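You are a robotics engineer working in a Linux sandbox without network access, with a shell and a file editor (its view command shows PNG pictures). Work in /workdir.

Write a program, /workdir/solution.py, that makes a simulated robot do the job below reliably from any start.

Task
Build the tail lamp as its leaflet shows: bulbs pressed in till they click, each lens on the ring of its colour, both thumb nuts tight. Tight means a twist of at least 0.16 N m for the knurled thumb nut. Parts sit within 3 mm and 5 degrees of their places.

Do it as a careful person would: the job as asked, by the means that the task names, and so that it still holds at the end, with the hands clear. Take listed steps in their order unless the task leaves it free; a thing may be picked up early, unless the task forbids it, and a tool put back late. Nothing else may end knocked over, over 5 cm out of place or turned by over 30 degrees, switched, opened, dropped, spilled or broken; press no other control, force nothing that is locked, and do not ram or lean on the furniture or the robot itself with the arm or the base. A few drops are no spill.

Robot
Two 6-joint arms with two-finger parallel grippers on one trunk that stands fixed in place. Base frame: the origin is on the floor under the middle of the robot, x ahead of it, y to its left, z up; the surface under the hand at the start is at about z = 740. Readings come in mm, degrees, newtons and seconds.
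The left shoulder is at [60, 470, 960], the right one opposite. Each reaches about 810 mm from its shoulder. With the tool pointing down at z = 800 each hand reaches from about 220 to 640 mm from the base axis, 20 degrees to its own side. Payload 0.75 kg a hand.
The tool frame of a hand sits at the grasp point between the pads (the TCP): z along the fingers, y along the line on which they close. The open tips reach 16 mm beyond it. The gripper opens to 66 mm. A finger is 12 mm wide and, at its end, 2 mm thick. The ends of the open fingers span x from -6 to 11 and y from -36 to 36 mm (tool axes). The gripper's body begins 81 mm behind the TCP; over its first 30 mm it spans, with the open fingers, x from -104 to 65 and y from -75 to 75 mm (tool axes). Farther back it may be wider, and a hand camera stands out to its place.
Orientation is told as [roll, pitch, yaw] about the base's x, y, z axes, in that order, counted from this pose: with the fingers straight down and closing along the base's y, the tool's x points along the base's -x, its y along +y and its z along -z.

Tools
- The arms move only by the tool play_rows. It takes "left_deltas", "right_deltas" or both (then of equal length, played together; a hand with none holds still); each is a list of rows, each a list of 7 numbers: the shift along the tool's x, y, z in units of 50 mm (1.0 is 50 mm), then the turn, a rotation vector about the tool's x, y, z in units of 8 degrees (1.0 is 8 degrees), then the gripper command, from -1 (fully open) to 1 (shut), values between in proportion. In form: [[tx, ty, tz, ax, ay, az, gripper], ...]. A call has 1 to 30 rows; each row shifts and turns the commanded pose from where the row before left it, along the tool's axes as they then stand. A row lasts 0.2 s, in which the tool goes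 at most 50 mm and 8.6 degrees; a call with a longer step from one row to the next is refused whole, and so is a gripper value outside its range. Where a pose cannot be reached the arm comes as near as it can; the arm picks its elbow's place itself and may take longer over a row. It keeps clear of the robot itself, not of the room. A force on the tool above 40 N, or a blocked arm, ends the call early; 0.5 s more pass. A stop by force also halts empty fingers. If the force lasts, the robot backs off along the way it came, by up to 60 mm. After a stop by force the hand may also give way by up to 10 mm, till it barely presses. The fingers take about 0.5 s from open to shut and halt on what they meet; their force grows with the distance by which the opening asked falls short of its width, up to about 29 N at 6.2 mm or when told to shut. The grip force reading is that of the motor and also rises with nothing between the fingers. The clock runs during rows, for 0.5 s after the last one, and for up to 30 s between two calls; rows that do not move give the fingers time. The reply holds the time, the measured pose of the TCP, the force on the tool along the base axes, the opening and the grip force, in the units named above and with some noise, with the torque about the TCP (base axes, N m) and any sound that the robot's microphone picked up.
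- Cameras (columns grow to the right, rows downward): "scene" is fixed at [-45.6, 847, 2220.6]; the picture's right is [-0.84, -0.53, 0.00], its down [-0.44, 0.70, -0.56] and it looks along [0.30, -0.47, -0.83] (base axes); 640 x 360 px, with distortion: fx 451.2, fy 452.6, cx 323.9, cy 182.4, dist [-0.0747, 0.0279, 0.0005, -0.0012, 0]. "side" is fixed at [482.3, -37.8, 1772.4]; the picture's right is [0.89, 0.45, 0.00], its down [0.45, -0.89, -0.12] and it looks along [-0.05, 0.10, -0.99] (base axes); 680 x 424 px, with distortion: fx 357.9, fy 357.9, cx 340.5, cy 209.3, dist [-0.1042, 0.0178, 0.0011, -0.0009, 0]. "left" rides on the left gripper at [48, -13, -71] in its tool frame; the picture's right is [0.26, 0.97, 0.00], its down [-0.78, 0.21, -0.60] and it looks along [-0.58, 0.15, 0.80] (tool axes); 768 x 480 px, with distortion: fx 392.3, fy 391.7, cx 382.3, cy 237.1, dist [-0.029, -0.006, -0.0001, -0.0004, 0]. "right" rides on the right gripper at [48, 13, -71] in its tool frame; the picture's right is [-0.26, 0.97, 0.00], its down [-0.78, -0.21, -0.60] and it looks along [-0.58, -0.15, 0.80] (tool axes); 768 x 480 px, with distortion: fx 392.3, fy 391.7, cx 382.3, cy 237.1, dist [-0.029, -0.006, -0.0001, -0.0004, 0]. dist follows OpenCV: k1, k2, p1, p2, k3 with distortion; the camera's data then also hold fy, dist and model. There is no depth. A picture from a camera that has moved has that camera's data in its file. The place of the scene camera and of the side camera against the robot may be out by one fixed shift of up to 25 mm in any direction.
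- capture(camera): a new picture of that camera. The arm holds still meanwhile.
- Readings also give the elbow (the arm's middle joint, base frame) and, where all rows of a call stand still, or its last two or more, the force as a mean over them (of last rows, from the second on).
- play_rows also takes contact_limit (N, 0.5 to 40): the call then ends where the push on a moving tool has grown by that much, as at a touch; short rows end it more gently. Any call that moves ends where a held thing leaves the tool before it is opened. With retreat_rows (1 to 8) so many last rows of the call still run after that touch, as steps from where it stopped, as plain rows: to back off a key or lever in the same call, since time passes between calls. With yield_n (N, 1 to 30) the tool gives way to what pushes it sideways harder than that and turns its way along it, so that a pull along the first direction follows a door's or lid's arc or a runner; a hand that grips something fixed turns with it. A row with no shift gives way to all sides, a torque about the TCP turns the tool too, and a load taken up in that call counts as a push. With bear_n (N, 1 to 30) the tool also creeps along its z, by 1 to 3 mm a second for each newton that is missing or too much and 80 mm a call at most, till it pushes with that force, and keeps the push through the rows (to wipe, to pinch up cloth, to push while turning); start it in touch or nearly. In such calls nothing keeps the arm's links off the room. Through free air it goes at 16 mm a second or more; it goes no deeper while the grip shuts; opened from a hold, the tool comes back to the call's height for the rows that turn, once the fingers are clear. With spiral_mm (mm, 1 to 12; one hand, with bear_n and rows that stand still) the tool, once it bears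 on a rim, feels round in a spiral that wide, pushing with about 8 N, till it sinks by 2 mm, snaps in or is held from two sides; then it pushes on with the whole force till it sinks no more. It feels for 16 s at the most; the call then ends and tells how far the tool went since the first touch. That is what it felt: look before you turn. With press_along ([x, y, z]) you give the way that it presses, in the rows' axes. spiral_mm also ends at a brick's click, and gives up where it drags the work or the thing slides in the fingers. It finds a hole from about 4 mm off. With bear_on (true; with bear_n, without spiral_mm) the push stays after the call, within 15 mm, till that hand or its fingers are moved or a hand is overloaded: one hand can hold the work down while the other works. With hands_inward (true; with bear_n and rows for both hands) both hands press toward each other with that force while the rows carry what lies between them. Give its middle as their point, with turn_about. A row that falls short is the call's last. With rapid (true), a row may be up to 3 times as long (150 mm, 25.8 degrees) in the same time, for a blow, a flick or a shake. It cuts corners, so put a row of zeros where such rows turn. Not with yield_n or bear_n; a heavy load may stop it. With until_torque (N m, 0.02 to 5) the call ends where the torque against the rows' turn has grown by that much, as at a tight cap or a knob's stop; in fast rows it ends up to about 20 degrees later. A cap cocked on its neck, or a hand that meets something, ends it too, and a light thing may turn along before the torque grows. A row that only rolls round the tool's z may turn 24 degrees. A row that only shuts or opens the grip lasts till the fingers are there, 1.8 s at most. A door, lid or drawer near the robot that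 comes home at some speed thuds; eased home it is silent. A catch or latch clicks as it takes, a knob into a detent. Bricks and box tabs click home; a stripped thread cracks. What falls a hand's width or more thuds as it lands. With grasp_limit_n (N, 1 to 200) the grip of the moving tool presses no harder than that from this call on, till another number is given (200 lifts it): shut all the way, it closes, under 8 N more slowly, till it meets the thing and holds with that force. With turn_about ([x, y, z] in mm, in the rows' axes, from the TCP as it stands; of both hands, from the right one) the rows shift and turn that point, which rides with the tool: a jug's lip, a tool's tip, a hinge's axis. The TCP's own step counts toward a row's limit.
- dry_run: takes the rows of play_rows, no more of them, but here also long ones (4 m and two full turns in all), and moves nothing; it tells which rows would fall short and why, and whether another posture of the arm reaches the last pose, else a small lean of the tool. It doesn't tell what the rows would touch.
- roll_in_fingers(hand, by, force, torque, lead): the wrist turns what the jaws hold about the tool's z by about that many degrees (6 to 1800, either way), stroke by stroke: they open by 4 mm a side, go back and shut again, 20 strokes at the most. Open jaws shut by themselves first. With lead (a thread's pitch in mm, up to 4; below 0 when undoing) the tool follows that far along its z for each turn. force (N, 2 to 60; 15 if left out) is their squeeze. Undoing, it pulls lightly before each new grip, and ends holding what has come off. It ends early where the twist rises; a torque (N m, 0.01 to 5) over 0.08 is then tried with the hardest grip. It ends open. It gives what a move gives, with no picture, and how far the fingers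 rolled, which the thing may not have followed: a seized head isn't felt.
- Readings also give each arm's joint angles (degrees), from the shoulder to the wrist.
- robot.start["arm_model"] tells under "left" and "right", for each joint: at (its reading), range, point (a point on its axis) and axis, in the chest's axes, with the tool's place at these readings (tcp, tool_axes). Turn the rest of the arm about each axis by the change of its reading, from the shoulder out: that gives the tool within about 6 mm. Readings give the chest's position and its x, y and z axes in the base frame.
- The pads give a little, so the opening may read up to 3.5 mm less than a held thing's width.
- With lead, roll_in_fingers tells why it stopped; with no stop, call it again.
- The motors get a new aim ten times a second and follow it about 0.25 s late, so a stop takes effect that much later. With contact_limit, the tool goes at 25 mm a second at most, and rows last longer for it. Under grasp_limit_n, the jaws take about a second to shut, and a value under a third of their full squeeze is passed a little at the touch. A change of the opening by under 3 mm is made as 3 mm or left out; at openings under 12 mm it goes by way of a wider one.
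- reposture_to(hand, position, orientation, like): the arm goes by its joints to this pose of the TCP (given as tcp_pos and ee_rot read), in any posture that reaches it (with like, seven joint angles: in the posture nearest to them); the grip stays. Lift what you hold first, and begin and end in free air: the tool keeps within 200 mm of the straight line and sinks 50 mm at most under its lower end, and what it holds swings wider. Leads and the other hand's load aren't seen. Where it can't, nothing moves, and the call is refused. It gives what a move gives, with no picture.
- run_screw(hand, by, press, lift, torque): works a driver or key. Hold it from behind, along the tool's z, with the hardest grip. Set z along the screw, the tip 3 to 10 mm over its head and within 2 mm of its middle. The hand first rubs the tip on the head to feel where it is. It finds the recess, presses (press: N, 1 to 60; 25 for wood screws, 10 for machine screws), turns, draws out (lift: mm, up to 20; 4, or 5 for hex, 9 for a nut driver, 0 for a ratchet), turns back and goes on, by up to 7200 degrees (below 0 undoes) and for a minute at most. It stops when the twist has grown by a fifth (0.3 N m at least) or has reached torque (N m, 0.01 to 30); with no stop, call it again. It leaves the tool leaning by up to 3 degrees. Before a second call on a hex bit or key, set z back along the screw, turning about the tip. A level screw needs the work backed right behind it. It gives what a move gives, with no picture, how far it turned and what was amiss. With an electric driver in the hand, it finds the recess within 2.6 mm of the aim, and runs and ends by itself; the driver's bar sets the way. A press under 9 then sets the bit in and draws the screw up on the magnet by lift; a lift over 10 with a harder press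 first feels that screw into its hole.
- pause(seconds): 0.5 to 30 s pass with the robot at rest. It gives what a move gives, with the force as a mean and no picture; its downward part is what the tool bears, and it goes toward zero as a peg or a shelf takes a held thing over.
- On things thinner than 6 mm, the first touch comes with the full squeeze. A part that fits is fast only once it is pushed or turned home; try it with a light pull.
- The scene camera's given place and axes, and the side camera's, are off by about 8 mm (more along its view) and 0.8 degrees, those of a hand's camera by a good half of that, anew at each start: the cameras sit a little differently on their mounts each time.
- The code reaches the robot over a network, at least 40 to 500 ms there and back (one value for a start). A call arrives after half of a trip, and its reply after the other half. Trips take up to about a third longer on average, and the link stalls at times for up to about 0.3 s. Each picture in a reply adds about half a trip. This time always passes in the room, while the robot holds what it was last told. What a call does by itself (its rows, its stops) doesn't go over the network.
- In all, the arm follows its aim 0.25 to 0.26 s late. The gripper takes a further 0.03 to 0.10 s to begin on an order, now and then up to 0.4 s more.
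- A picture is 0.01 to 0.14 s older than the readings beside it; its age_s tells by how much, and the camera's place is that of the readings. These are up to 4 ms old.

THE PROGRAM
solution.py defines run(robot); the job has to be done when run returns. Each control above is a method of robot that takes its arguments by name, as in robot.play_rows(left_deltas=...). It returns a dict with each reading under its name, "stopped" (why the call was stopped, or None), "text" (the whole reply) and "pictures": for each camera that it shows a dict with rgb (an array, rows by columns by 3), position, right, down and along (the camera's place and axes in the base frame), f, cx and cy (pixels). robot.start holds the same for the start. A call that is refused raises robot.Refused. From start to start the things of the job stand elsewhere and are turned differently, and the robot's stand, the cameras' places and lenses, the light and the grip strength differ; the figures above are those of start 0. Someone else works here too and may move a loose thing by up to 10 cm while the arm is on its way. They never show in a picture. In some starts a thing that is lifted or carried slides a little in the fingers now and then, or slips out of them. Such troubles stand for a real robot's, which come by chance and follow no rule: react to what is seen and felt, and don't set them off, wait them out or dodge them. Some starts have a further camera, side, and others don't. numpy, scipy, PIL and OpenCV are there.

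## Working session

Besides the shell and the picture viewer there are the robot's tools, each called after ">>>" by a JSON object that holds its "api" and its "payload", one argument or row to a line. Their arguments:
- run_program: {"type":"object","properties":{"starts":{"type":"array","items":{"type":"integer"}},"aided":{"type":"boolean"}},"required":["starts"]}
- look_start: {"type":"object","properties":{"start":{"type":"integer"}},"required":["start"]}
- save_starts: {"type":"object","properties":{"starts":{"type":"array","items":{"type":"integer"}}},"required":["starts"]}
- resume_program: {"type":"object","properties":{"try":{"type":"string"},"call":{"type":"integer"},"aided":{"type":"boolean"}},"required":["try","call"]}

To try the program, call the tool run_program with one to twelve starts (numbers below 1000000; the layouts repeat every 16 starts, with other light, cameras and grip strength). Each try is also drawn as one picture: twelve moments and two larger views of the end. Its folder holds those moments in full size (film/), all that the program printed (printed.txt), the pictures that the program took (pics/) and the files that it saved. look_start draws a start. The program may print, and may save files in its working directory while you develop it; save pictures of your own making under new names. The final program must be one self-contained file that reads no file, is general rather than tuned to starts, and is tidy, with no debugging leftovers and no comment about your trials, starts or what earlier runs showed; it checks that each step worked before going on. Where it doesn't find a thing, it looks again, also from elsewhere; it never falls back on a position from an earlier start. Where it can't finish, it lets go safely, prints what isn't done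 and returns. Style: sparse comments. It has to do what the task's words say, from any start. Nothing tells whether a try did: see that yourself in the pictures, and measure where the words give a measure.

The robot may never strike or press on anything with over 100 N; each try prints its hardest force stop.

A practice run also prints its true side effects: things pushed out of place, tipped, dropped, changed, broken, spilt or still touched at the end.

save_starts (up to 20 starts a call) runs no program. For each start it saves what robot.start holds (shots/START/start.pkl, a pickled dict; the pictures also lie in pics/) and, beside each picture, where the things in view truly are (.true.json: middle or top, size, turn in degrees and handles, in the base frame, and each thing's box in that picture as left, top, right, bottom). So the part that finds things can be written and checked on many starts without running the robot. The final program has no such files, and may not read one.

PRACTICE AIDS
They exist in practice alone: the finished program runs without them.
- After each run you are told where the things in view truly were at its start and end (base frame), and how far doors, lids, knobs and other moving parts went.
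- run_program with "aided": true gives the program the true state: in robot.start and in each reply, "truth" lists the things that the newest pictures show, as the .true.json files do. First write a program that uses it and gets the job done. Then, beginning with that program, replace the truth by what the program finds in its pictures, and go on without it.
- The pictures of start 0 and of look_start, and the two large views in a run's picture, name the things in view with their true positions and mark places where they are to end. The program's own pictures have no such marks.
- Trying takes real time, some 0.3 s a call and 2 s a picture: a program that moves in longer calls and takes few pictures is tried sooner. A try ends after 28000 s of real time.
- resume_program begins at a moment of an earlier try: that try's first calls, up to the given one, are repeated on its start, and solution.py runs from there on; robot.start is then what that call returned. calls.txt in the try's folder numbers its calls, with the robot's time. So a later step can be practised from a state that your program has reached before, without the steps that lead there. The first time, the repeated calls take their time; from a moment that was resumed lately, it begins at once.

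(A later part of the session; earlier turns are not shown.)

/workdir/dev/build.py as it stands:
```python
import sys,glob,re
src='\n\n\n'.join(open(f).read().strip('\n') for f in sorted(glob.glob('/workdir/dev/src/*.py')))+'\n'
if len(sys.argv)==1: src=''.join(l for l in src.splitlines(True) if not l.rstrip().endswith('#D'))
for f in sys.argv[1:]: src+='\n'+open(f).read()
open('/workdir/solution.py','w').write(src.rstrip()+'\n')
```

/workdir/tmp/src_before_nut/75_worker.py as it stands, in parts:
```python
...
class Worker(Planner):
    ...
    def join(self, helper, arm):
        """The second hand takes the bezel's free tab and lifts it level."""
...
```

View /workdir/runs/040_start128/film.png

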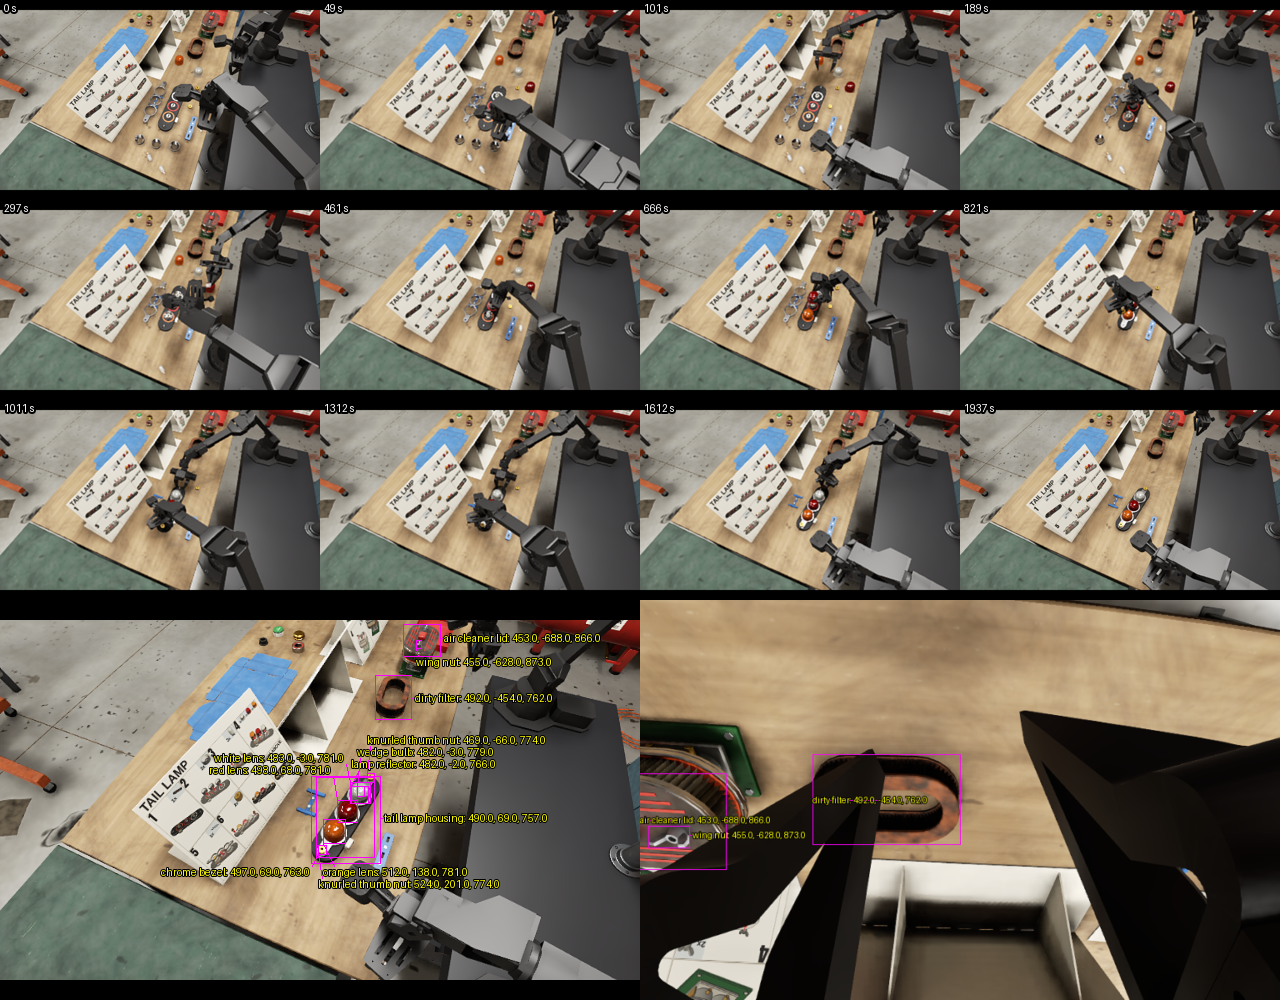

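View /workdir/runs/040_start127/film.png

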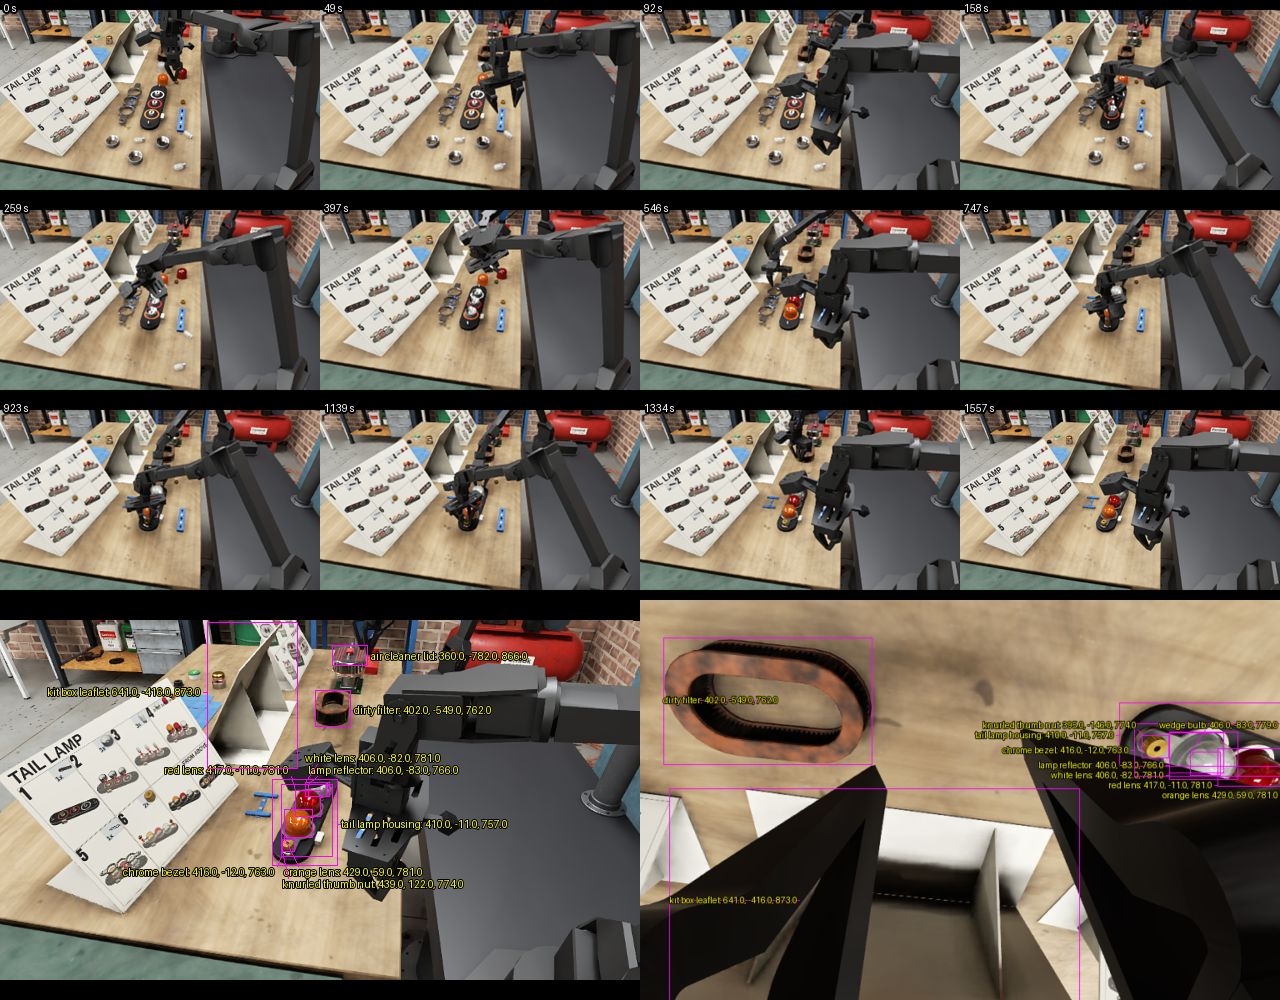

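```bash
cd /workdir && cat > tmp/strokes.py <<'E'
import sys,glob,os,re
for d in sorted(glob.glob('runs/%s_start*'%sys.argv[1])):
    L=[l.split() for l in open(d+'/calls.txt')]
    caps=[(int(l[0]),float(l[1])) for l in L if l[-1]=='capture']
    pics=sorted(os.path.basename(p) for p in glob.glob(d+'/pics/*.png'))
    print(d,len(caps),len(pics),pics[:6])
    if len(sys.argv)>2 and d[-3:] in sys.argv[2:]:
        pp=[p for p in pics if not p.startswith('000')]
        print(' '.join(f"{p[:-4].replace('_left','L').replace('_right','R')}:c{c}@{t:.0f}" for p,(c,t) in zip(pp,caps)))
E
python tmp/strokes.py 040 127 128; cat dev/res.py dev/full.py dev/log.py; ls dev
```

```text
runs/040_start123 153 157 ['000_left.png', '000_right.png', '000_scene.png', '000_side.png', '004_left.png', '005_left.png']
runs/040_start124 158 162 ['000_left.png', '000_right.png', '000_scene.png', '000_side.png', '003_left.png', '004_left.png']
runs/040_start125 176 180 ['000_left.png', '000_right.png', '000_scene.png', '000_side.png', '003_left.png', '004_left.png']
runs/040_start126 155 159 ['000_left.png', '000_right.png', '000_scene.png', '000_side.png', '003_left.png', '005_left.png']
runs/040_start127 180 184 ['000_left.png', '000_right.png', '000_scene.png', '000_side.png', '003_left.png', '004_left.png']
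003L:c3@4 004L:c4@4 007L:c6@7 009L:c8@10 011L:c10@11 014L:c12@15 016L:c14@19 019L:c16@22 021L:c18@26 024L:c20@28 026L:c22@30 029L:c24@34 031L:c26@36 034L:c28@39 036L:c30@42 037L:c31@42 040L:c33@44 042L:c35@49 045L:c37@54 048L:c39@56 052R:c42@64 053R:c43@64 055R:c45@67 057R:c47@69 060R:c49@72 062R:c51@74 065R:c53@79 067R:c55@83 070R:c57@85 072R:c59@88 075R:c61@92 077R:c63@96 080R:c65@98 082R:c67@101 083R:c68@101 086R:c70@104 088R:c72@108 091R:c74@114 093R:c76@120 096R:c78@124 1001L:c81@135 1004R:c83@136 1006R:c94@150 100L:c97@153 1014R:c107@165 1016R:c109@168 1018R:c111@170 1025R:c116@177 1027R:c119@180 102L:c132@196 1032R:c134@201 1034R:c136@202 1036R:c143@214 1043R:c146@217 1045R:c163@237 1049L:c165@243 1057R:c167@244 1065R:c176@263 1073R:c179@268 1085R:c181@270 1093R:c188@285 1105R:c191@289 1113R:c209@315 1121R:c211@317 1134R:c221@335 1144R:c223@336 114L:c231@350 1152R:c234@353 1160R:c252@379 1170R:c254@380 1182R:c261@392 118L:c263@394 129L:c270@406 132L:c273@410 134L:c292@437 139L:c294@439 143L:c300@447 157L:c303@451 160L:c317@468 162L:c319@472 170L:c321@473 173L:c326@483 191L:c329@486 194L:c342@502 196L:c344@506 206L:c346@507 209R:c351@515 211R:c354@519 219R:c369@538 223R:c371@542 242L:c373@543 244L:c384@559 255R:c386@561 257R:c388@562 266R:c390@565 269R:c392@567 289L:c394@569 291L:c400@576 298R:c401@576 300R:c419@600 308R:c422@606 311R:c424@607 331R:c434@620 333R:c436@622 340R:c438@623 343R:c446@635 358R:c448@637 360R:c452@643 362R:c457@652 367R:c466@667 370R:c480@688 384R:c490@704 386R:c500@721 388R:c510@738 393R:c523@758 397R:c538@775 412R:c548@788 414R:c561@804 416R:c571@816 428L:c583@831 430L:c596@846 432L:c606@859 434L:c617@873 436L:c627@887 438L:c638@900 445L:c649@913 446R:c659@926 464L:c672@943 467L:c684@956 470L:c700@975 480L:c708@987 482L:c718@998 484L:c731@1014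 492L:c743@1029 494L:c753@1042 499R:c763@1054 504L:c782@1084 513L:c786@1092 528L:c791@1099 538L:c799@1109 549L:c809@1121 559L:c817@1131 573L:c830@1148 588L:c839@1159 599L:c855@1178 612L:c863@1188 622L:c871@1199 635L:c881@1211 648L:c891@1225 658L:c903@1240 669L:c916@1256 680L:c926@1270 691L:c941@1292 702L:c944@1297 713L:c946@1298 726L:c954@1308 738L:c956@1310 755L:c958@1311 763L:c965@1321 773L:c967@1324 786L:c971@1335 799L:c973@1337 809L:c975@1338 819L:c982@1348 839R:c984@1350 843R:c988@1358 848L:c996@1370 856L:c1004@1384 866L:c1012@1398 874L:c1023@1415 888L:c1031@1429 897L:c1043@1447 913L:c1051@1462 921L:c1059@1472 929L:c1071@1486 940L:c1081@1499 950L:c1089@1510 962L:c1097@1520 975L:c1107@1533 986L:c1119@1553
runs/040_start128 195 199 ['000_left.png', '000_right.png', '000_scene.png', '000_side.png', '004_left.png', '005_left.png']
004L:c3@5 005L:c4@6 007L:c6@9 010L:c8@12 012L:c10@14 015L:c12@18 017L:c14@21 020L:c16@25 022L:c18@28 025L:c20@31 027L:c22@33 030L:c24@37 032L:c26@39 035L:c28@43 037L:c30@46 038L:c31@46 041L:c33@49 044L:c35@54 046L:c37@58 049L:c39@64 053R:c42@72 054R:c43@73 056R:c45@76 059R:c47@78 061R:c49@81 064R:c51@83 066R:c53@86 069R:c55@90 071R:c57@93 073R:c59@95 076R:c61@99 079R:c63@101 081R:c65@103 084R:c67@106 085R:c68@107 087R:c70@111 090R:c72@115 093R:c74@121 095R:c76@126 098R:c78@132 1005L:c81@142 1015L:c83@143 1026L:c89@152 102L:c92@156 1041L:c101@168 1043L:c103@172 1047R:c105@174 104L:c111@183 1064L:c114@187 1067R:c131@209 1069R:c133@212 1074R:c135@214 1076R:c142@225 1078R:c145@229 1090R:c154@241 1092R:c156@251 1097L:c158@253 1104R:c164@263 1113R:c172@280 111L:c174@282 1128R:c181@294 1142R:c184@300 114L:c186@302 1153R:c194@320 1163R:c197@323 1171R:c213@354 1183R:c215@356 1194R:c221@370 1205R:c231@393 1218R:c233@395 1229R:c241@408 1245R:c244@415 1257R:c246@417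 125L:c253@434 1270R:c256@438 127L:c265@449 1289R:c282@481 129L:c284@483 1304R:c289@494 136L:c297@512 139L:c299@514 158L:c305@528 161L:c308@535 163L:c310@537 171L:c318@554 174L:c321@558 184L:c337@586 187L:c339@587 189L:c344@596 195L:c353@616 205R:c355@618 207R:c360@626 214R:c363@629 218L:c374@646 220L:c376@651 229L:c378@653 232L:c383@663 250L:c386@668 252L:c397@686 258L:c400@695 270R:c402@697 272R:c408@706 280R:c411@710 284L:c425@730 286L:c428@740 293L:c430@742 297L:c441@758 306L:c443@760 324L:c445@762 326L:c447@767 332L:c449@769 341L:c451@771 343L:c456@778 349L:c457@779 352R:c475@805 354R:c478@812 363R:c480@814 366R:c485@821 383R:c487@823 385R:c489@825 390R:c497@838 400L:c499@841 402L:c503@848 407L:c510@859 410L:c524@882 422L:c533@898 424L:c543@915 426L:c554@934 431L:c565@954 435L:c576@974 446L:c589@991 449R:c601@1008 451R:c613@1024 458R:c623@1038 461R:c636@1056 475R:c647@1071 479L:c655@1082 481L:c667@1098 492R:c679@1114 494R:c693@1132 496R:c707@1151 498R:c716@1163 500R:c724@1174 502R:c732@1186 507L:c743@1200 508R:c753@1216 527R:c765@1231 530L:c776@1246 532L:c787@1261 538L:c802@1280 540L:c816@1299 542L:c834@1330 550L:c838@1338 552L:c843@1346 556R:c852@1358 563L:c862@1372 578L:c870@1384 587L:c878@1395 598L:c887@1408 609L:c896@1420 620L:c905@1433 632L:c919@1452 645L:c930@1467 657L:c941@1482 670L:c951@1497 680L:c962@1512 693L:c976@1534 705L:c978@1538 713L:c982@1545 725L:c999@1569 737L:c1002@1576 752L:c1004@1578 766L:c1009@1585 775L:c1011@1587 783L:c1013@1589 792L:c1025@1607 803L:c1027@1611 813L:c1031@1619 825L:c1038@1630 837L:c1047@1648 848L:c1062@1672 863L:c1076@1694 877L:c1086@1712 896L:c1096@1730 900R:c1104@1746 905L:c1116@1761 914L:c1127@1777 924L:c1137@1791 933L:c1150@1809 941L:c1161@1825 950L:c1177@1847 959L:c1189@1866 968L:c1202@1883 982L:c1220@1907 994L:c1235@1932
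runs/040_start129 154 158 ['000_left.png', '000_right.png', '000_scene.png', '000_side.png', '003_left.png', '004_left.png']
runs/040_start130 150 154 ['000_left.png', '000_right.png', '000_scene.png', '000_side.png', '003_left.png', '004_left.png']
runs/040_start131 154 158 ['000_left.png', '000_right.png', '000_scene.png', '000_side.png', '003_left.png', '004_left.png']
runs/040_start132 145 149 ['000_left.png', '000_right.png', '000_scene.png', '000_side.png', '003_left.png', '004_left.png']
runs/040_start133 152 156 ['000_left.png', '000_right.png', '000_scene.png', '000_side.png', '003_left.png', '004_left.png']
runs/040_start134 163 167 ['000_left.png', '000_right.png', '000_scene.png', '000_side.png', '004_left.png', '005_left.png']
# usage: res.py run:checkpoint|run:vINDEX ... [NAME=value ...] -> writes tmp/resume.py and builds
import sys,pickle,glob,base64,zlib,os
blobs=[];extra=''
for a in sys.argv[1:]:
    if '=' in a: extra+=a+'\n'; continue
    n,c=a.split(':'); d=glob.glob(f'/workdir/runs/{n}*')[0]; D=pickle.load(open(d+'/log.pkl','rb'))
    blob=D['views'][int(c[1:])]['state'] if c[0]=='v' else dict(D['checks'])[c]
    blobs.append(base64.b64encode(zlib.compress(blob))); print('resume',os.path.basename(d),'call',pickle.loads(blob)['calls'])
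open('/workdir/tmp/resume.py','w').write(f'RESUME = {blobs!r}\n'+extra)
os.system('cd /workdir && python dev/build.py dev/log.py tmp/resume.py '+os.environ.get('JOB','dev/full.py'))

def job(robot):
    b = resumed(robot, Job) if "RESUME" in globals() else Job(robot)
    STATE["bench"] = b
    steps = list(b.steps())
    for i in range(getattr(b, "done", 0) if "FROM" not in globals() else FROM, min(len(steps), globals().get("UPTO", 99))):
        b.done = i; checkpoint(str(i)); print("##", i, steps[i][0])
        try:
            b.attempt(*steps[i][1:])
        except Trouble as t:
            print("GAVE UP", steps[i][0], t); return
        if i == 0:
            print([(str(p), round(float(p.score), 2)) for p in b.parts], b.ring_colours()); STATE["verbose"] = True
    b.free_hands(); b.done = i + 1; checkpoint("end"); print("ALL DONE, troubles:", open("out.txt").read().count("!! trouble"))
def run(robot): logged(robot, job)
import pickle as _pk, time as _tm, traceback as _tb, sys as _sys
np.set_printoptions(precision=2, suppress=True, linewidth=220)
LOG = []; CHECK = []
STATE = {"clock": 0, "calls": 0, "bench": None, "truth": None}
class Proxy:
    def __init__(self, robot):
        self._r = robot; self.start = robot.start; self.Refused = robot.Refused
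    def __getattr__(self, name):
        f = getattr(self._r, name)
        def call(**kw):
            r = f(**kw)
            STATE["calls"] += 1; STATE["clock"] = r.get("clock", STATE["clock"]); STATE["last"] = r
            if r.get("stopped"): print(f"   [{STATE['calls']}] {name} stopped: {r['stopped']}") if "torque grew" not in r["stopped"] else 0
            extra = [l for l in r.get("text", "").split("\n") if any(w in l.lower() for w in ("sound", "click", "thud", "heard", "crack"))]
            if extra: print(f"   [{STATE['calls']}] heard: {extra}")
            return r
        return call
def _name(shape): return next(k for k, v in SHAPES.items() if v is shape)
def snapshot(b):
    part = lambda p: p and (p.kind, p.pose, p.score, p.colour)
    return dict(calls=STATE["calls"], frame=b.frame, housing=b.housing, bare=np.packbits(b.bare), parts=[part(p) for p in b.parts],
                members=[(_name(s), T) for s, T in b.lamp.members], extra={k: ({y: [np.median(c, 0)] if c else [] for y, c in v.items()} if k == "paint" else v) for k, v in b.__dict__.items() if k in ("paint", "done", "recess_from", "lost_at", "home", "foot")},
                arms={a.side: dict(bias=a.bias.copy(), trim=a.trim, mount=a.mount, shoulder=a.shoulder, opening=a.opening, aim=a.aim, held=a.held, load=part(a.load), reading=a.reading, width=a.width) for a in b.arms})
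def restore(b, S):
    b.frame, b.housing = S["frame"], S["housing"]; b.home = b.housing; b.bare = np.r_[np.unpackbits(S["bare"]), np.zeros(b.bare.size)][:b.bare.size].reshape(b.bare.shape) > 0
    b.parts = [Part(*p) for p in S["parts"]]; b.lamp.members = [(SHAPES[k], T) for k, T in S["members"]]; b.__dict__.update(S["extra"])
    for a in b.arms:
        a.__dict__.update(S["arms"][a.side]); a.load = a.load and Part(*a.load)
def checkpoint(name):
    S = snapshot(STATE["bench"]); CHECK.append((name, _pk.dumps(S))); print("== checkpoint", name, "call", STATE["calls"], "view", len(LOG), "clock", STATE["clock"])
_look = Arm.look
def look(self):
    v = _look(self); r = STATE["last"]; b = STATE["bench"]
    f = _sys._getframe(1); tag = []
    while f and len(tag) < 5:
        if f.f_code.co_name != "look_from": tag.append(f.f_code.co_name)
        f = f.f_back
    v.index = len(LOG)
    LOG.append(dict(call=STATE["calls"], side=self.side, tag=tag, bias=self.bias.copy(), width=self.width, truth=r.get("truth"),
                    housing=b.housing.copy(), state=_pk.dumps(snapshot(b)), note=STATE.get("note"), mount=self.mount))
    if STATE.get("verbose"): print(f"  view {v.index} c{STATE['calls']} {self.side[0]} {' '.join(tag[:2])}")
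    return v
Arm.look = look
def logged(robot, job):
    t = _tm.time(); real = _sys.stdout; _sys.stdout = open('out.txt', 'w', buffering=1)
    try:
        job(Proxy(robot))
    except Exception:
        _tb.print_exc(file=_sys.stdout)
    b = STATE["bench"]
    _pk.dump(dict(views=LOG, checks=CHECK, joints=JOINTS, bias={a.side: a.bias for a in b.arms} if b else None, housing=b.frame if b else None,
                  truth=robot.start.get("truth")), open("log.pkl", "wb"))
    _sys.stdout.close(); _sys.stdout = real; print("".join(open("out.txt").readlines()[-2:])[-300:], end="")
    print("calls", STATE["calls"], "pictures", len(LOG), "clock", STATE["clock"], "real", round(_tm.time() - t), "cpu", round(_tm.process_time()))
JOINTS = []
_play = Arm.play
def play(self, rows, **o):
    q0 = self.joints(self.reading); _play(self, rows, **o); f = _sys._getframe(1)
    JOINTS.append((STATE["calls"], self.side, f.f_code.co_name, f.f_back.f_code.co_name, len(rows), self.joints(self.aim), self.joints(self.reading), self.force, self.torque, self.width, q0, self.trim, self.load and self.load.kind))
Arm.play = play
def resumed(robot, cls):
    import base64, zlib
    st = dict(robot.start)
    S = min((_pk.loads(zlib.decompress(base64.b64decode(r))) for r in RESUME), key=lambda S: min(length(S["arms"][s]["reading"][:3, 3] - st.get(s + "_tcp_pos", st.get("pictures", {}).get(s, {}).get("position", [0, 0, 0]) - (S["arms"][s]["reading"][:3, :3] @ S["arms"][s]["mount"][:3, 3]))) for s in ("left", "right")) if "left_tcp_pos" not in st else sum(length(S["arms"][s]["reading"][:3, 3] - st[s + "_tcp_pos"]) for s in ("left", "right")))
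    print("resumed at", S["calls"])
    pic = dict(position=[0, 0, 0], right=[1, 0, 0], down=[0, 1, 0], along=[0, 0, 1])
    st.update({"arm_model": {s: {"point": [0, [0, 0, 0]]} for s in ("left", "right")}, "chest position": [0, 0, 0], "pictures": {"left": pic, "right": pic}})
    for s in ("left", "right"):
        for k, v in (("_ee_rot", [0, 0, 0]), ("_tcp_pos", [400, 0, 900]), ("_force", [0, 0, 0]), ("_ft_torque", [0, 0, 0]), ("_width", 66)): st.setdefault(s + k, v)
    robot.start = st; b = STATE["bench"] = cls(robot); restore(b, S); STATE["calls"] = S["calls"]; STATE["verbose"] = True
    return b
b1.py
b2.py
base0.py
build.py
cal1.py
cal2.py
cal3.py
cal4.py
cal5.py
cal6.py
cal7.py
cal8.py
cal9.py
d1.py
d2.py
d3.py
d4.py
d5.py
d6.py
ed.py
f1.py
f2.py
f3.py
full.py
g1.py
g2.py
g3.py
g4.py
g5.py
g6.py
g7.py
g8.py
geo0.py
h.py
j1.py
j2.py
k1.py
k2.py
lib.py
lm.py
log.py
mock.py
n1.py
n2.py
n3.py
n4.py
n5.py
o.sh
p1.py
p2.py
p3.py
p4.py
plot.py
q1.py
q2.py
q3.py
res.py
sim.py
src
t1.py
t1o.py
t2.py
t3.py
t4.py
t5.py
t6.py
t7.py
t8.py
t9.py
tight.py
tr.sh
v.py
w1.py
w2.py
w3.py
w4.py
w5.py
```

```bash
cd /workdir && cat > tmp/strokes.py <<'E'
import sys,glob,os,re,itertools
for d in sorted(glob.glob('runs/%s_start*'%sys.argv[1])):
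    L=[l.split() for l in open(d+'/calls.txt')]
    caps=[(int(l[0]),float(l[1])) for l in L if l[-1]=='capture']
    pp=sorted((os.path.basename(p) for p in glob.glob(d+'/pics/*.png') if '/000' not in p),key=lambda p:int(p.split('_')[0]))
    s=[(p.split('_')[1][0].upper(),p.split('_')[0],c,t) for p,(c,t) in zip(pp,caps)]
    print(d[-3:],' '.join(f"{k}{len(g)}({g[0][1]}@{g[0][3]:.0f})" for k,g in ((k,list(g)) for k,g in itertools.groupby(s,key=lambda x:x[0]))))
E
python tmp/strokes.py 040; cat dev/tight.py; grep -n "#D" dev/src/80_job.py | cut -c1-220; grep -c "stroke" runs/039_start1*/out.txt
```

```text
123 L21(004@5) R19(055@81) L15(101@141) R3(196@263) L7(210@282) R4(266@364) L3(301@425) R10(313@450) L5(377@554) R8(409@598) L2(476@695) R6(484@708) L1(499@727) R2(500@727) L7(518@755) R1(545@793) L15(550@802) R10(713@1044) L1(758@1104) R13(763@1113)
124 L19(003@4) R20(048@57) L13(098@129) R5(185@234) L2(215@269) R1(225@280) L3(229@288) R4(241@309) L2(277@359) R4(289@376) L5(318@413) R21(335@437) L7(476@604) R1(493@623) L2(515@650) R1(521@655) L1(531@671) R3(535@681) L7(550@706) R1(598@759) L13(604@769) R7(757@980) L1(786@1013) R12(792@1023) L1(933@1211) R1(939@1221) L1(949@1237)
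125 L21(003@4) R18(056@80) L15(098@131) R2(181@224) L7(192@239) R4(234@298) L3(266@351) R4(277@368) L26(307@414) R9(361@503) L5(390@553) R10(416@586) L2(481@672) R6(489@684) L1(505@701) R2(506@702) L7(526@730) R1(553@762) L12(558@771) R7(676@952) L1(703@985) R13(708@994)
126 L20(003@5) R18(053@70) L15(097@128) R2(199@245) L7(210@261) R3(269@348) L7(283@372) R7(322@435) L5(375@514) R11(406@556) L6(476@652) R6(507@697) L1(523@716) R2(524@716) L7(547@748) R1(588@800) L15(595@811) R7(752@1032) L1(790@1078) R14(796@1088)
127 L20(003@4) R20(052@64) L18(100@135) R4(209@268) L2(242@315) R4(255@335) L2(289@379) R21(298@392) L7(428@559) R1(446@576) L8(464@600) R1(499@643) L28(504@652) R2(839@1084) L15(848@1099) R12(1004@1297) L1(1049@1358) R14(1057@1370)
128 L20(004@5) R20(053@72) L18(102@142) R3(205@280) L7(218@300) R3(270@393) L11(284@415) R7(352@535) L10(400@616) R5(449@695) L2(479@740) R6(492@758) L1(507@778) R2(508@779) L7(530@812) R1(556@848) L29(563@859) R1(900@1338) L15(905@1346) R1(1047@1545) L1(1064@1569) R7(1067@1576) L1(1097@1619) R17(1104@1630)
129 L20(003@4) R21(051@59) L13(101@122) R8(183@217) L7(224@267) R7(270@336) L3(327@428) R19(339@446) L2(447@585) R6(459@601) L1(476@618) R2(477@618) L7(500@649) R1(529@683) L12(536@693) R7(679@884) L1(707@919) R17(719@933)
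130 L20(003@3) R20(051@65) L15(099@131) R2(193@241) L7(203@256) R5(251@321) L3(297@388) R22(312@412) L7(443@586) R1(461@604) L1(484@631) R3(487@638) L7(504@665) R1(537@704) L12(545@715) R10(677@901) L1(717@952) R13(725@963)
131 L20(003@4) R20(053@72) L2(101@143) R1(112@157) L17(115@164) R3(217@296) L4(228@315) R3(273@384) L10(291@418) R21(359@525) L7(491@724) R1(508@743) L1(526@769) R3(530@777) L7(546@805) R1(575@845) L12(580@854) R7(719@1068) L1(746@1108) R13(754@1120)
132 L20(003@4) R20(053@73) L13(102@149) R8(183@266) L7(227@330) R4(276@408) L3(308@467) R21(319@485) L7(458@693) R1(474@714) L8(491@739) R1(522@791) L12(527@801) R7(659@1023) L1(688@1065) R12(695@1078)
133 L22(003@4) R19(057@80) L15(101@133) R3(183@229) L4(196@246) R3(230@293) L7(242@309) R7(284@374) L5(333@449) R11(367@489) L2(431@571) R6(438@581) L1(457@600) R2(458@601) L7(480@632) R1(507@662) L13(512@671) R1(635@844) L1(646@858) R7(649@865) L1(675@898) R14(684@910)
134 L22(004@5) R18(058@81) L18(100@134) R3(216@274) L7(230@292) R3(281@369) L8(297@389) R3(354@477) L9(367@502) R3(428@586) L5(451@619) R5(478@655) L2(505@694) R6(514@708) L1(531@728) R2(532@728) L7(554@761) R1(581@797) L14(586@806) R1(741@1026) L1(751@1044) R7(754@1052) L1(796@1104) R13(808@1119) L1(946@1322) R1(952@1329) L1(964@1351)


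def true_turn(b, arm, y):
    arm.look(); T = STATE["last"]["truth"]
    h = [t for t in T if "housing" in t["name"]]; n = [t for t in T if "thumb" in t["name"]]
    n = min(n, key=lambda t: length(np.subtract(t["centre"], b.stud(y))))
    return round(wrap(h[0]["yaw"] - n["yaw"]), 1), n["centre"][2]
def job(robot):
    b = resumed(robot, Job); STATE["verbose"] = False
    y = STUD if b.done == 12 else -STUD
    arm = b.left if y > 0 else b.right; helper = b.other(arm)
    b.straddle(helper); helper.set_opening(33); anchor = b.stud(y)
    while b.stroke(arm, y, anchor, -FULL_ROLL, FULL_ROLL, 20, 0.12) < 0.12:
        print("@ spin", true_turn(b, arm, y)); checkpoint("s%d" % STATE["calls"])
    print("@ first stop", true_turn(b, arm, y)); checkpoint("T")
    for tq in (0.08, 0.1, 0.12, 0.14, 0.16, 0.18, 0.2, 0.22, 0.25, 0.3, 0.3, 0.3, 0.3):
        felt = b.stroke(arm, y, anchor, 0, 24, 3, tq)
        print("@ heave", tq, "stop" if felt == tq else round(felt, 2), true_turn(b, arm, y))
    arm.roll_to(0); b.squeeze(arm, 22, "nut"); curve = []
    for a in range(3, 61, 3):
        arm.roll_to(a, 3); curve.append(round(arm.torque[2], 2))
    print("@ curve", *curve, STATE["last"][arm.side + "_grasp_force"]); arm.set_opening(34); print("@", true_turn(b, arm, y)); curve = []
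    for a in range(63, 91, 3):
        arm.roll_to(a, 3); curve.append(round(arm.torque[2], 2))
    print("@ free", *curve)
def run(robot): logged(robot, job)
27:        print("   plans", [(round(float(p[0]), 1), round(float(p[-1].score), 2)) for p in plans])  #D
31:            print("   relay", relay, [getattr(m, "side", None) or m[:3, 3] for m in move[:-1] if m is not None])  #D
46:        print("   seated", round(share, 2), untwist(inverse(T) @ found))  #D
69:        print("  ", arm.side, "lean", round(angle(grasp[:3, 2], -Z)), "yaw", round(heading(-target[:3, 0])))  #D
104:        print("   plan", quality, arm.side, angle(grasp[:3, 2], -Z))  #D
161:        print("   nut", round(share, 2), (found - T)[:3, 3])  #D
174:            print("   drift", drift, (apply(arm.tool, held) - anchor)[:2], arm.width)  #D
176:        print("   stroke", round(felt, 3), torque, round(arm.roll), arm.width, arm.torque[2], round(apply(arm.tool, 16 * Z)[2] - TABLE, 1), held, seat[2, 3].round(1))  #D
193:        print("   caught", length([*misses, misses[1] - misses[0]]).max(), misses)  #D
243:        print("   shift", shift, untwist(inverse(self.frame) @ self.housing))  #D
268:                print("!! trouble:", trouble)  #D
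runs/039_start111/out.txt:44
runs/039_start112/out.txt:52
runs/039_start113/out.txt:46
runs/039_start114/out.txt:44
runs/039_start115/out.txt:50
runs/039_start116/out.txt:52
runs/039_start117/out.txt:44
runs/039_start118/out.txt:74
runs/039_start119/out.txt:50
runs/039_start120/out.txt:50
runs/039_start121/out.txt:56
runs/039_start122/out.txt:66
```

```bash
cd /workdir && cat > tmp/m.py <<'E'
import sys,glob,os,cv2,numpy as np
d=glob.glob('runs/'+sys.argv[1]+'*')[0]; a,b,st=map(int,sys.argv[2:5]); cols=int(sys.argv[5]); sc=float(sys.argv[6])
pp=sorted((p for p in glob.glob(d+'/pics/*.png') if a<=int(os.path.basename(p).split('_')[0])<=b),key=lambda p:int(os.path.basename(p).split('_')[0]))[::st]
ims=[]
for p in pp:
    im=cv2.resize(cv2.imread(p)[::-1,::-1],None,fx=sc,fy=sc,interpolation=cv2.INTER_AREA); cv2.putText(im,os.path.basename(p)[:-4],(3,14),0,0.5,(0,255,255),1); ims.append(im)
while len(ims)%cols: ims.append(ims[0]*0)
cv2.imwrite('tmp/a.png',np.vstack([np.hstack(ims[i:i+cols]) for i in range(0,len(ims),cols)]))
E
python tmp/m.py 040_start127 500 990 2 5 0.36; grep "stroke \|drift" runs/039_start118/out.txt | grep -v view | head -40; python dev/build.py dev/log.py dev/full.py
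```

```text
   stroke 0.03 0.12 163 21.8 0.03 36.1 [ 2.75  0.   19.92] 32.5
   stroke 0.01 0.12 163 21.6 0.01 36.0 [ 2.78 -0.   20.59] 31.6
   drift [1.51 5.11 0.  ] [1.03 4.21] 21.6
   stroke -0.01 0.12 163 21.6 -0.01 33.5 [ 2.28  0.   18.78] 30.7
   drift [1.99 7.63 0.  ] [0.13 2.94] 21.8
   stroke 0.0 0.12 163 21.8 0.0 34.2 [ 2.8   0.   19.52] 29.8
   drift [1.83 5.14 0.  ] [1.83 5.19] 22.0
   stroke 0.06 0.12 163 22.0 0.06 32.1 [ 3.14 -0.   19.36] 28.9
   drift [2.85 8.86 0.  ] [1.73 4.13] 22.0
   stroke 0.0 0.12 163 22.0 0.0 32.6 [ 2.46  0.   21.57] 28.0
   drift [1.58 6.92 0.  ] [0.85 2.68] 22.0
   stroke 0.12 0.12 -5 21.8 -0.25 33.2 [ 2.72 -0.   21.96] 27.1
   drift [-3.31  4.5   0.  ] [-0.91  3.6 ] 21.6
   stroke 0.11 0.3 24 22.0 0.11 29.9 [ 2.97 -0.   19.05] 27.0
   stroke 0.09 0.3 24 22.0 0.09 29.4 [ 1.79  0.   18.14] 27.0
   stroke 0.15 0.3 24 22.0 0.15 30.2 [ 1.93 -0.   18.99] 27.0
   drift [1.38 5.45 0.  ] [0.3  3.35] 21.8
   stroke 0.13 0.3 24 22.0 0.13 30.9 [ 2.23  0.   19.03] 27.0
   stroke 0.13 0.3 24 22.0 0.13 30.3 [ 1.29 -0.   19.22] 27.0
   drift [4.2  4.44 0.  ] [3.26 4.23] 21.8
   stroke 0.15 0.3 24 22.0 0.15 30.6 [ 2.64 -0.   19.37] 27.0
   drift [4.42 4.42 0.  ] [2.89 3.9 ] 21.8
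   stroke 0.21 0.3 24 22.0 0.21 30.6 [ 3.22  0.   19.15] 27.0
   drift [4.45 4.93 0.  ] [3.11 4.61] 21.8
   stroke 0.16 0.3 24 22.0 0.16 30.8 [ 3.1  -0.   19.42] 27.0
   drift [4.12 4.88 0.  ] [3.17 4.67] 22.0
   stroke 0.22 0.3 24 22.0 0.22 29.8 [ 2.59 -0.   18.73] 27.0
   drift [5.   5.43 0.  ] [2.81 5.08] 22.0
   stroke 0.23 0.3 24 22.0 0.23 30.9 [ 2.38  0.   19.03] 27.0
   stroke 0.07 0.12 163 22.0 0.07 34.7 [ 3.32 -0.   18.93] 32.5
   stroke -0.01 0.12 163 21.8 -0.01 34.4 [ 2.36 -0.   19.11] 31.6
   stroke 0.03 0.12 163 21.6 0.03 34.6 [ 2.1  -0.   20.72] 30.7
   drift [-6.11  0.03  0.  ] [-3.7   1.05] 21.8
   stroke 0.04 0.12 163 21.6 0.04 33.1 [ 2.63  0.   20.36] 29.8
   drift [-6.78  2.04  0.  ] [-5.07  1.82] 22.0
   stroke 0.05 0.12 163 21.8 0.05 32.7 [ 1.81 -0.   20.36] 28.9
   drift [-5.43  1.05  0.  ] [-4.27  1.17] 22.0
   stroke 0.12 0.12 161 22.0 0.02 29.5 [ 4.93 -0.   18.3 ] 28.0
   drift [-7.36  2.71  0.  ] [-5.37  3.75] 21.6
   stroke 0.06 0.3 24 21.6 0.06 30.5 [ 2.05 -0.   19.38] 27.1
```

View /workdir/tmp/a.png

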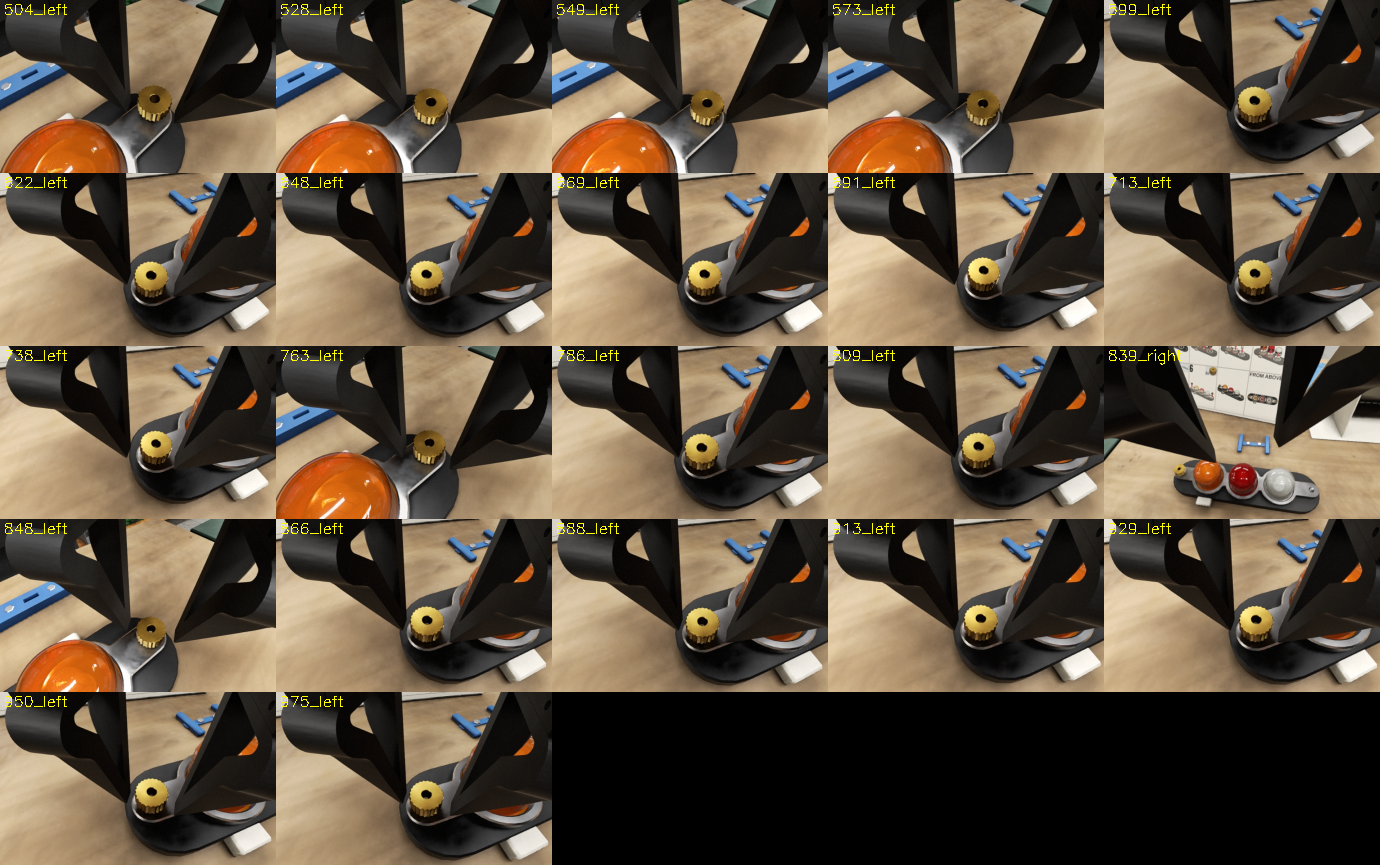

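>>> {"api": "run_program", "payload": {
  "starts": [127,128],
  "aided": true
}}

```text
start 127: the program ran to its end; ended at 1139 s after 800 calls; force stops 0; side effects: none; picture: runs/041_start127/film.png
truly, at the start (base frame, mm): tail lamp housing middle [408.0, -25.0, 757.0], turned -93.0 degrees; lamp reflector middle [356.0, 198.0, 750.0], turned 29.0 degrees; orange lens middle [396.0, -227.0, 765.0], turned -91.0 degrees; lamp reflector middle [446.0, 275.0, 750.0], turned 101.0 degrees; red lens middle [296.0, -303.0, 765.0], turned 152.0 degrees; lamp reflector middle [546.0, 212.0, 750.0], turned -122.0 degrees; white lens middle [416.0, -366.0, 765.0], turned -33.0 degrees; chrome bezel middle [530.0, -40.0, 752.0], turned -93.0 degrees; wedge bulb middle [448.0, 191.0, 750.0], turned -169.0 degrees; wedge bulb middle [261.0, 145.0, 750.0], turned -136.0 degrees; wedge bulb middle [290.0, 295.0, 750.0], turned -158.0 degrees; knurled thumb nut middle [285.0, -60.0, 747.0], turned -115.0 degrees; knurled thumb nut middle [324.0, -230.0, 747.0], turned -156.0 degrees
truly, at the end (base frame, mm): tail lamp housing middle [406.0, -9.0, 757.0], turned -97.0 degrees; lamp reflector middle [413.0, -10.0, 766.0], turned -4.0 degrees; orange lens middle [421.0, 62.0, 781.0], turned -113.0 degrees; lamp reflector middle [404.0, -81.0, 766.0], turned 25.0 degrees; red lens middle [412.0, -9.0, 781.0], turned 47.0 degrees; lamp reflector middle [422.0, 62.0, 766.0], turned -139.0 degrees; white lens middle [404.0, -81.0, 781.0], turned -6.0 degrees; chrome bezel middle [413.0, -10.0, 763.0], turned -97.0 degrees; wedge bulb middle [404.0, -81.0, 779.0], turned 82.0 degrees; wedge bulb middle [413.0, -10.0, 779.0], turned 83.0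 degrees; knurled thumb nut middle [430.0, 125.0, 774.0], turned 151.0 degrees; knurled thumb nut middle [396.0, -145.0, 774.0], turned 148.0 degrees; dirty filter middle [402.0, -549.0, 762.0], turned -90.0 degrees; wing nut middle [363.0, -722.0, 873.0], turned -93.0 degrees; kit box leaflet middle [641.0, -416.0, 873.0], turned 87.0 degrees; air cleaner lid middle [360.0, -782.0, 866.0], turned -93.0 degrees
truly, parts that move: blue kit box left lid wing turns from 90 (shut) to 0 (open) degrees: 0 at the start, 0 to 0 on the way, 0 at the end; blue kit box left back ear turns from 90 (shut) to 0 (open) degrees: 0 at the start, 0 to 0 on the way, 0 at the end
== checkpoint end call 800 view 145 clock 1139.4
ALL DONE, troubles: 0
calls 800 pictures 145 clock 1139.4 real 2482 cpu 50

start 128: the program ran to its end; ended at 1987 s after 1285 calls; force stops 0; side effects: none; picture: runs/041_start128/film.png
truly, at the start (base frame, mm): tail lamp housing middle [496.0, 61.0, 757.0], turned -92.0 degrees; lamp reflector middle [423.0, 276.0, 750.0], turned 88.0 degrees; orange lens middle [574.0, -297.0, 765.0], turned 123.0 degrees; lamp reflector middle [515.0, 296.0, 750.0], turned -14.0 degrees; red lens middle [330.0, -144.0, 765.0], turned 9.0 degrees; lamp reflector middle [603.0, 305.0, 750.0], turned 42.0 degrees; white lens middle [427.0, -238.0, 765.0], turned 146.0 degrees; chrome bezel middle [612.0, 57.0, 752.0], turned -92.0 degrees; wedge bulb middle [444.0, 404.0, 750.0], turned 142.0 degrees; wedge bulb middle [524.0, 369.0, 750.0], turned -45.0 degrees; wedge bulb middle [321.0, 137.0, 750.0], turned 105.0 degrees; knurled thumb nut middle [401.0, -114.0, 747.0], turned -56.0 degrees; knurled thumb nut middle [411.0, 27.0,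 747.0], turned 27.0 degrees
truly, at the end (base frame, mm): tail lamp housing middle [501.0, 59.0, 757.0], turned -92.0 degrees; lamp reflector middle [505.0, -13.0, 766.0], turned 31.0 degrees; orange lens middle [511.0, 130.0, 781.0], turned 137.0 degrees; lamp reflector middle [511.0, 131.0, 766.0], turned -25.0 degrees; red lens middle [508.0, 58.0, 781.0], turned 100.0 degrees; lamp reflector middle [508.0, 59.0, 766.0], turned 15.0 degrees; white lens middle [505.0, -13.0, 781.0], turned 117.0 degrees; chrome bezel middle [508.0, 58.0, 763.0], turned -93.0 degrees; wedge bulb middle [508.0, 59.0, 779.0], turned -92.0 degrees; wedge bulb middle [511.0, 131.0, 779.0], turned -91.0 degrees; wedge bulb middle [505.0, -13.0, 779.0], turned 90.0 degrees; knurled thumb nut middle [502.0, -77.0, 774.0], turned -84.0 degrees; knurled thumb nut middle [514.0, 195.0, 774.0], turned -73.0 degrees; wing nut middle [455.0, -628.0, 873.0], turned -92.0 degrees; dirty filter middle [492.0, -454.0, 762.0], turned -89.0 degrees; air cleaner lid middle [453.0, -688.0, 866.0], turned -92.0 degrees
truly, parts that move: blue kit box left side turns from 90 (shut) to 0 (open) degrees: 0 at the start, 0 to 0 on the way, 0 at the end; blue kit box left lid wing turns from 90 (shut) to 0 (open) degrees: 0 at the start, 0 to 0 on the way, 0 at the end
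== checkpoint end call 1285 view 198 clock 1987.2
ALL DONE, troubles: 2
calls 1285 pictures 198 clock 1987.2 real 4060 cpu 81
```

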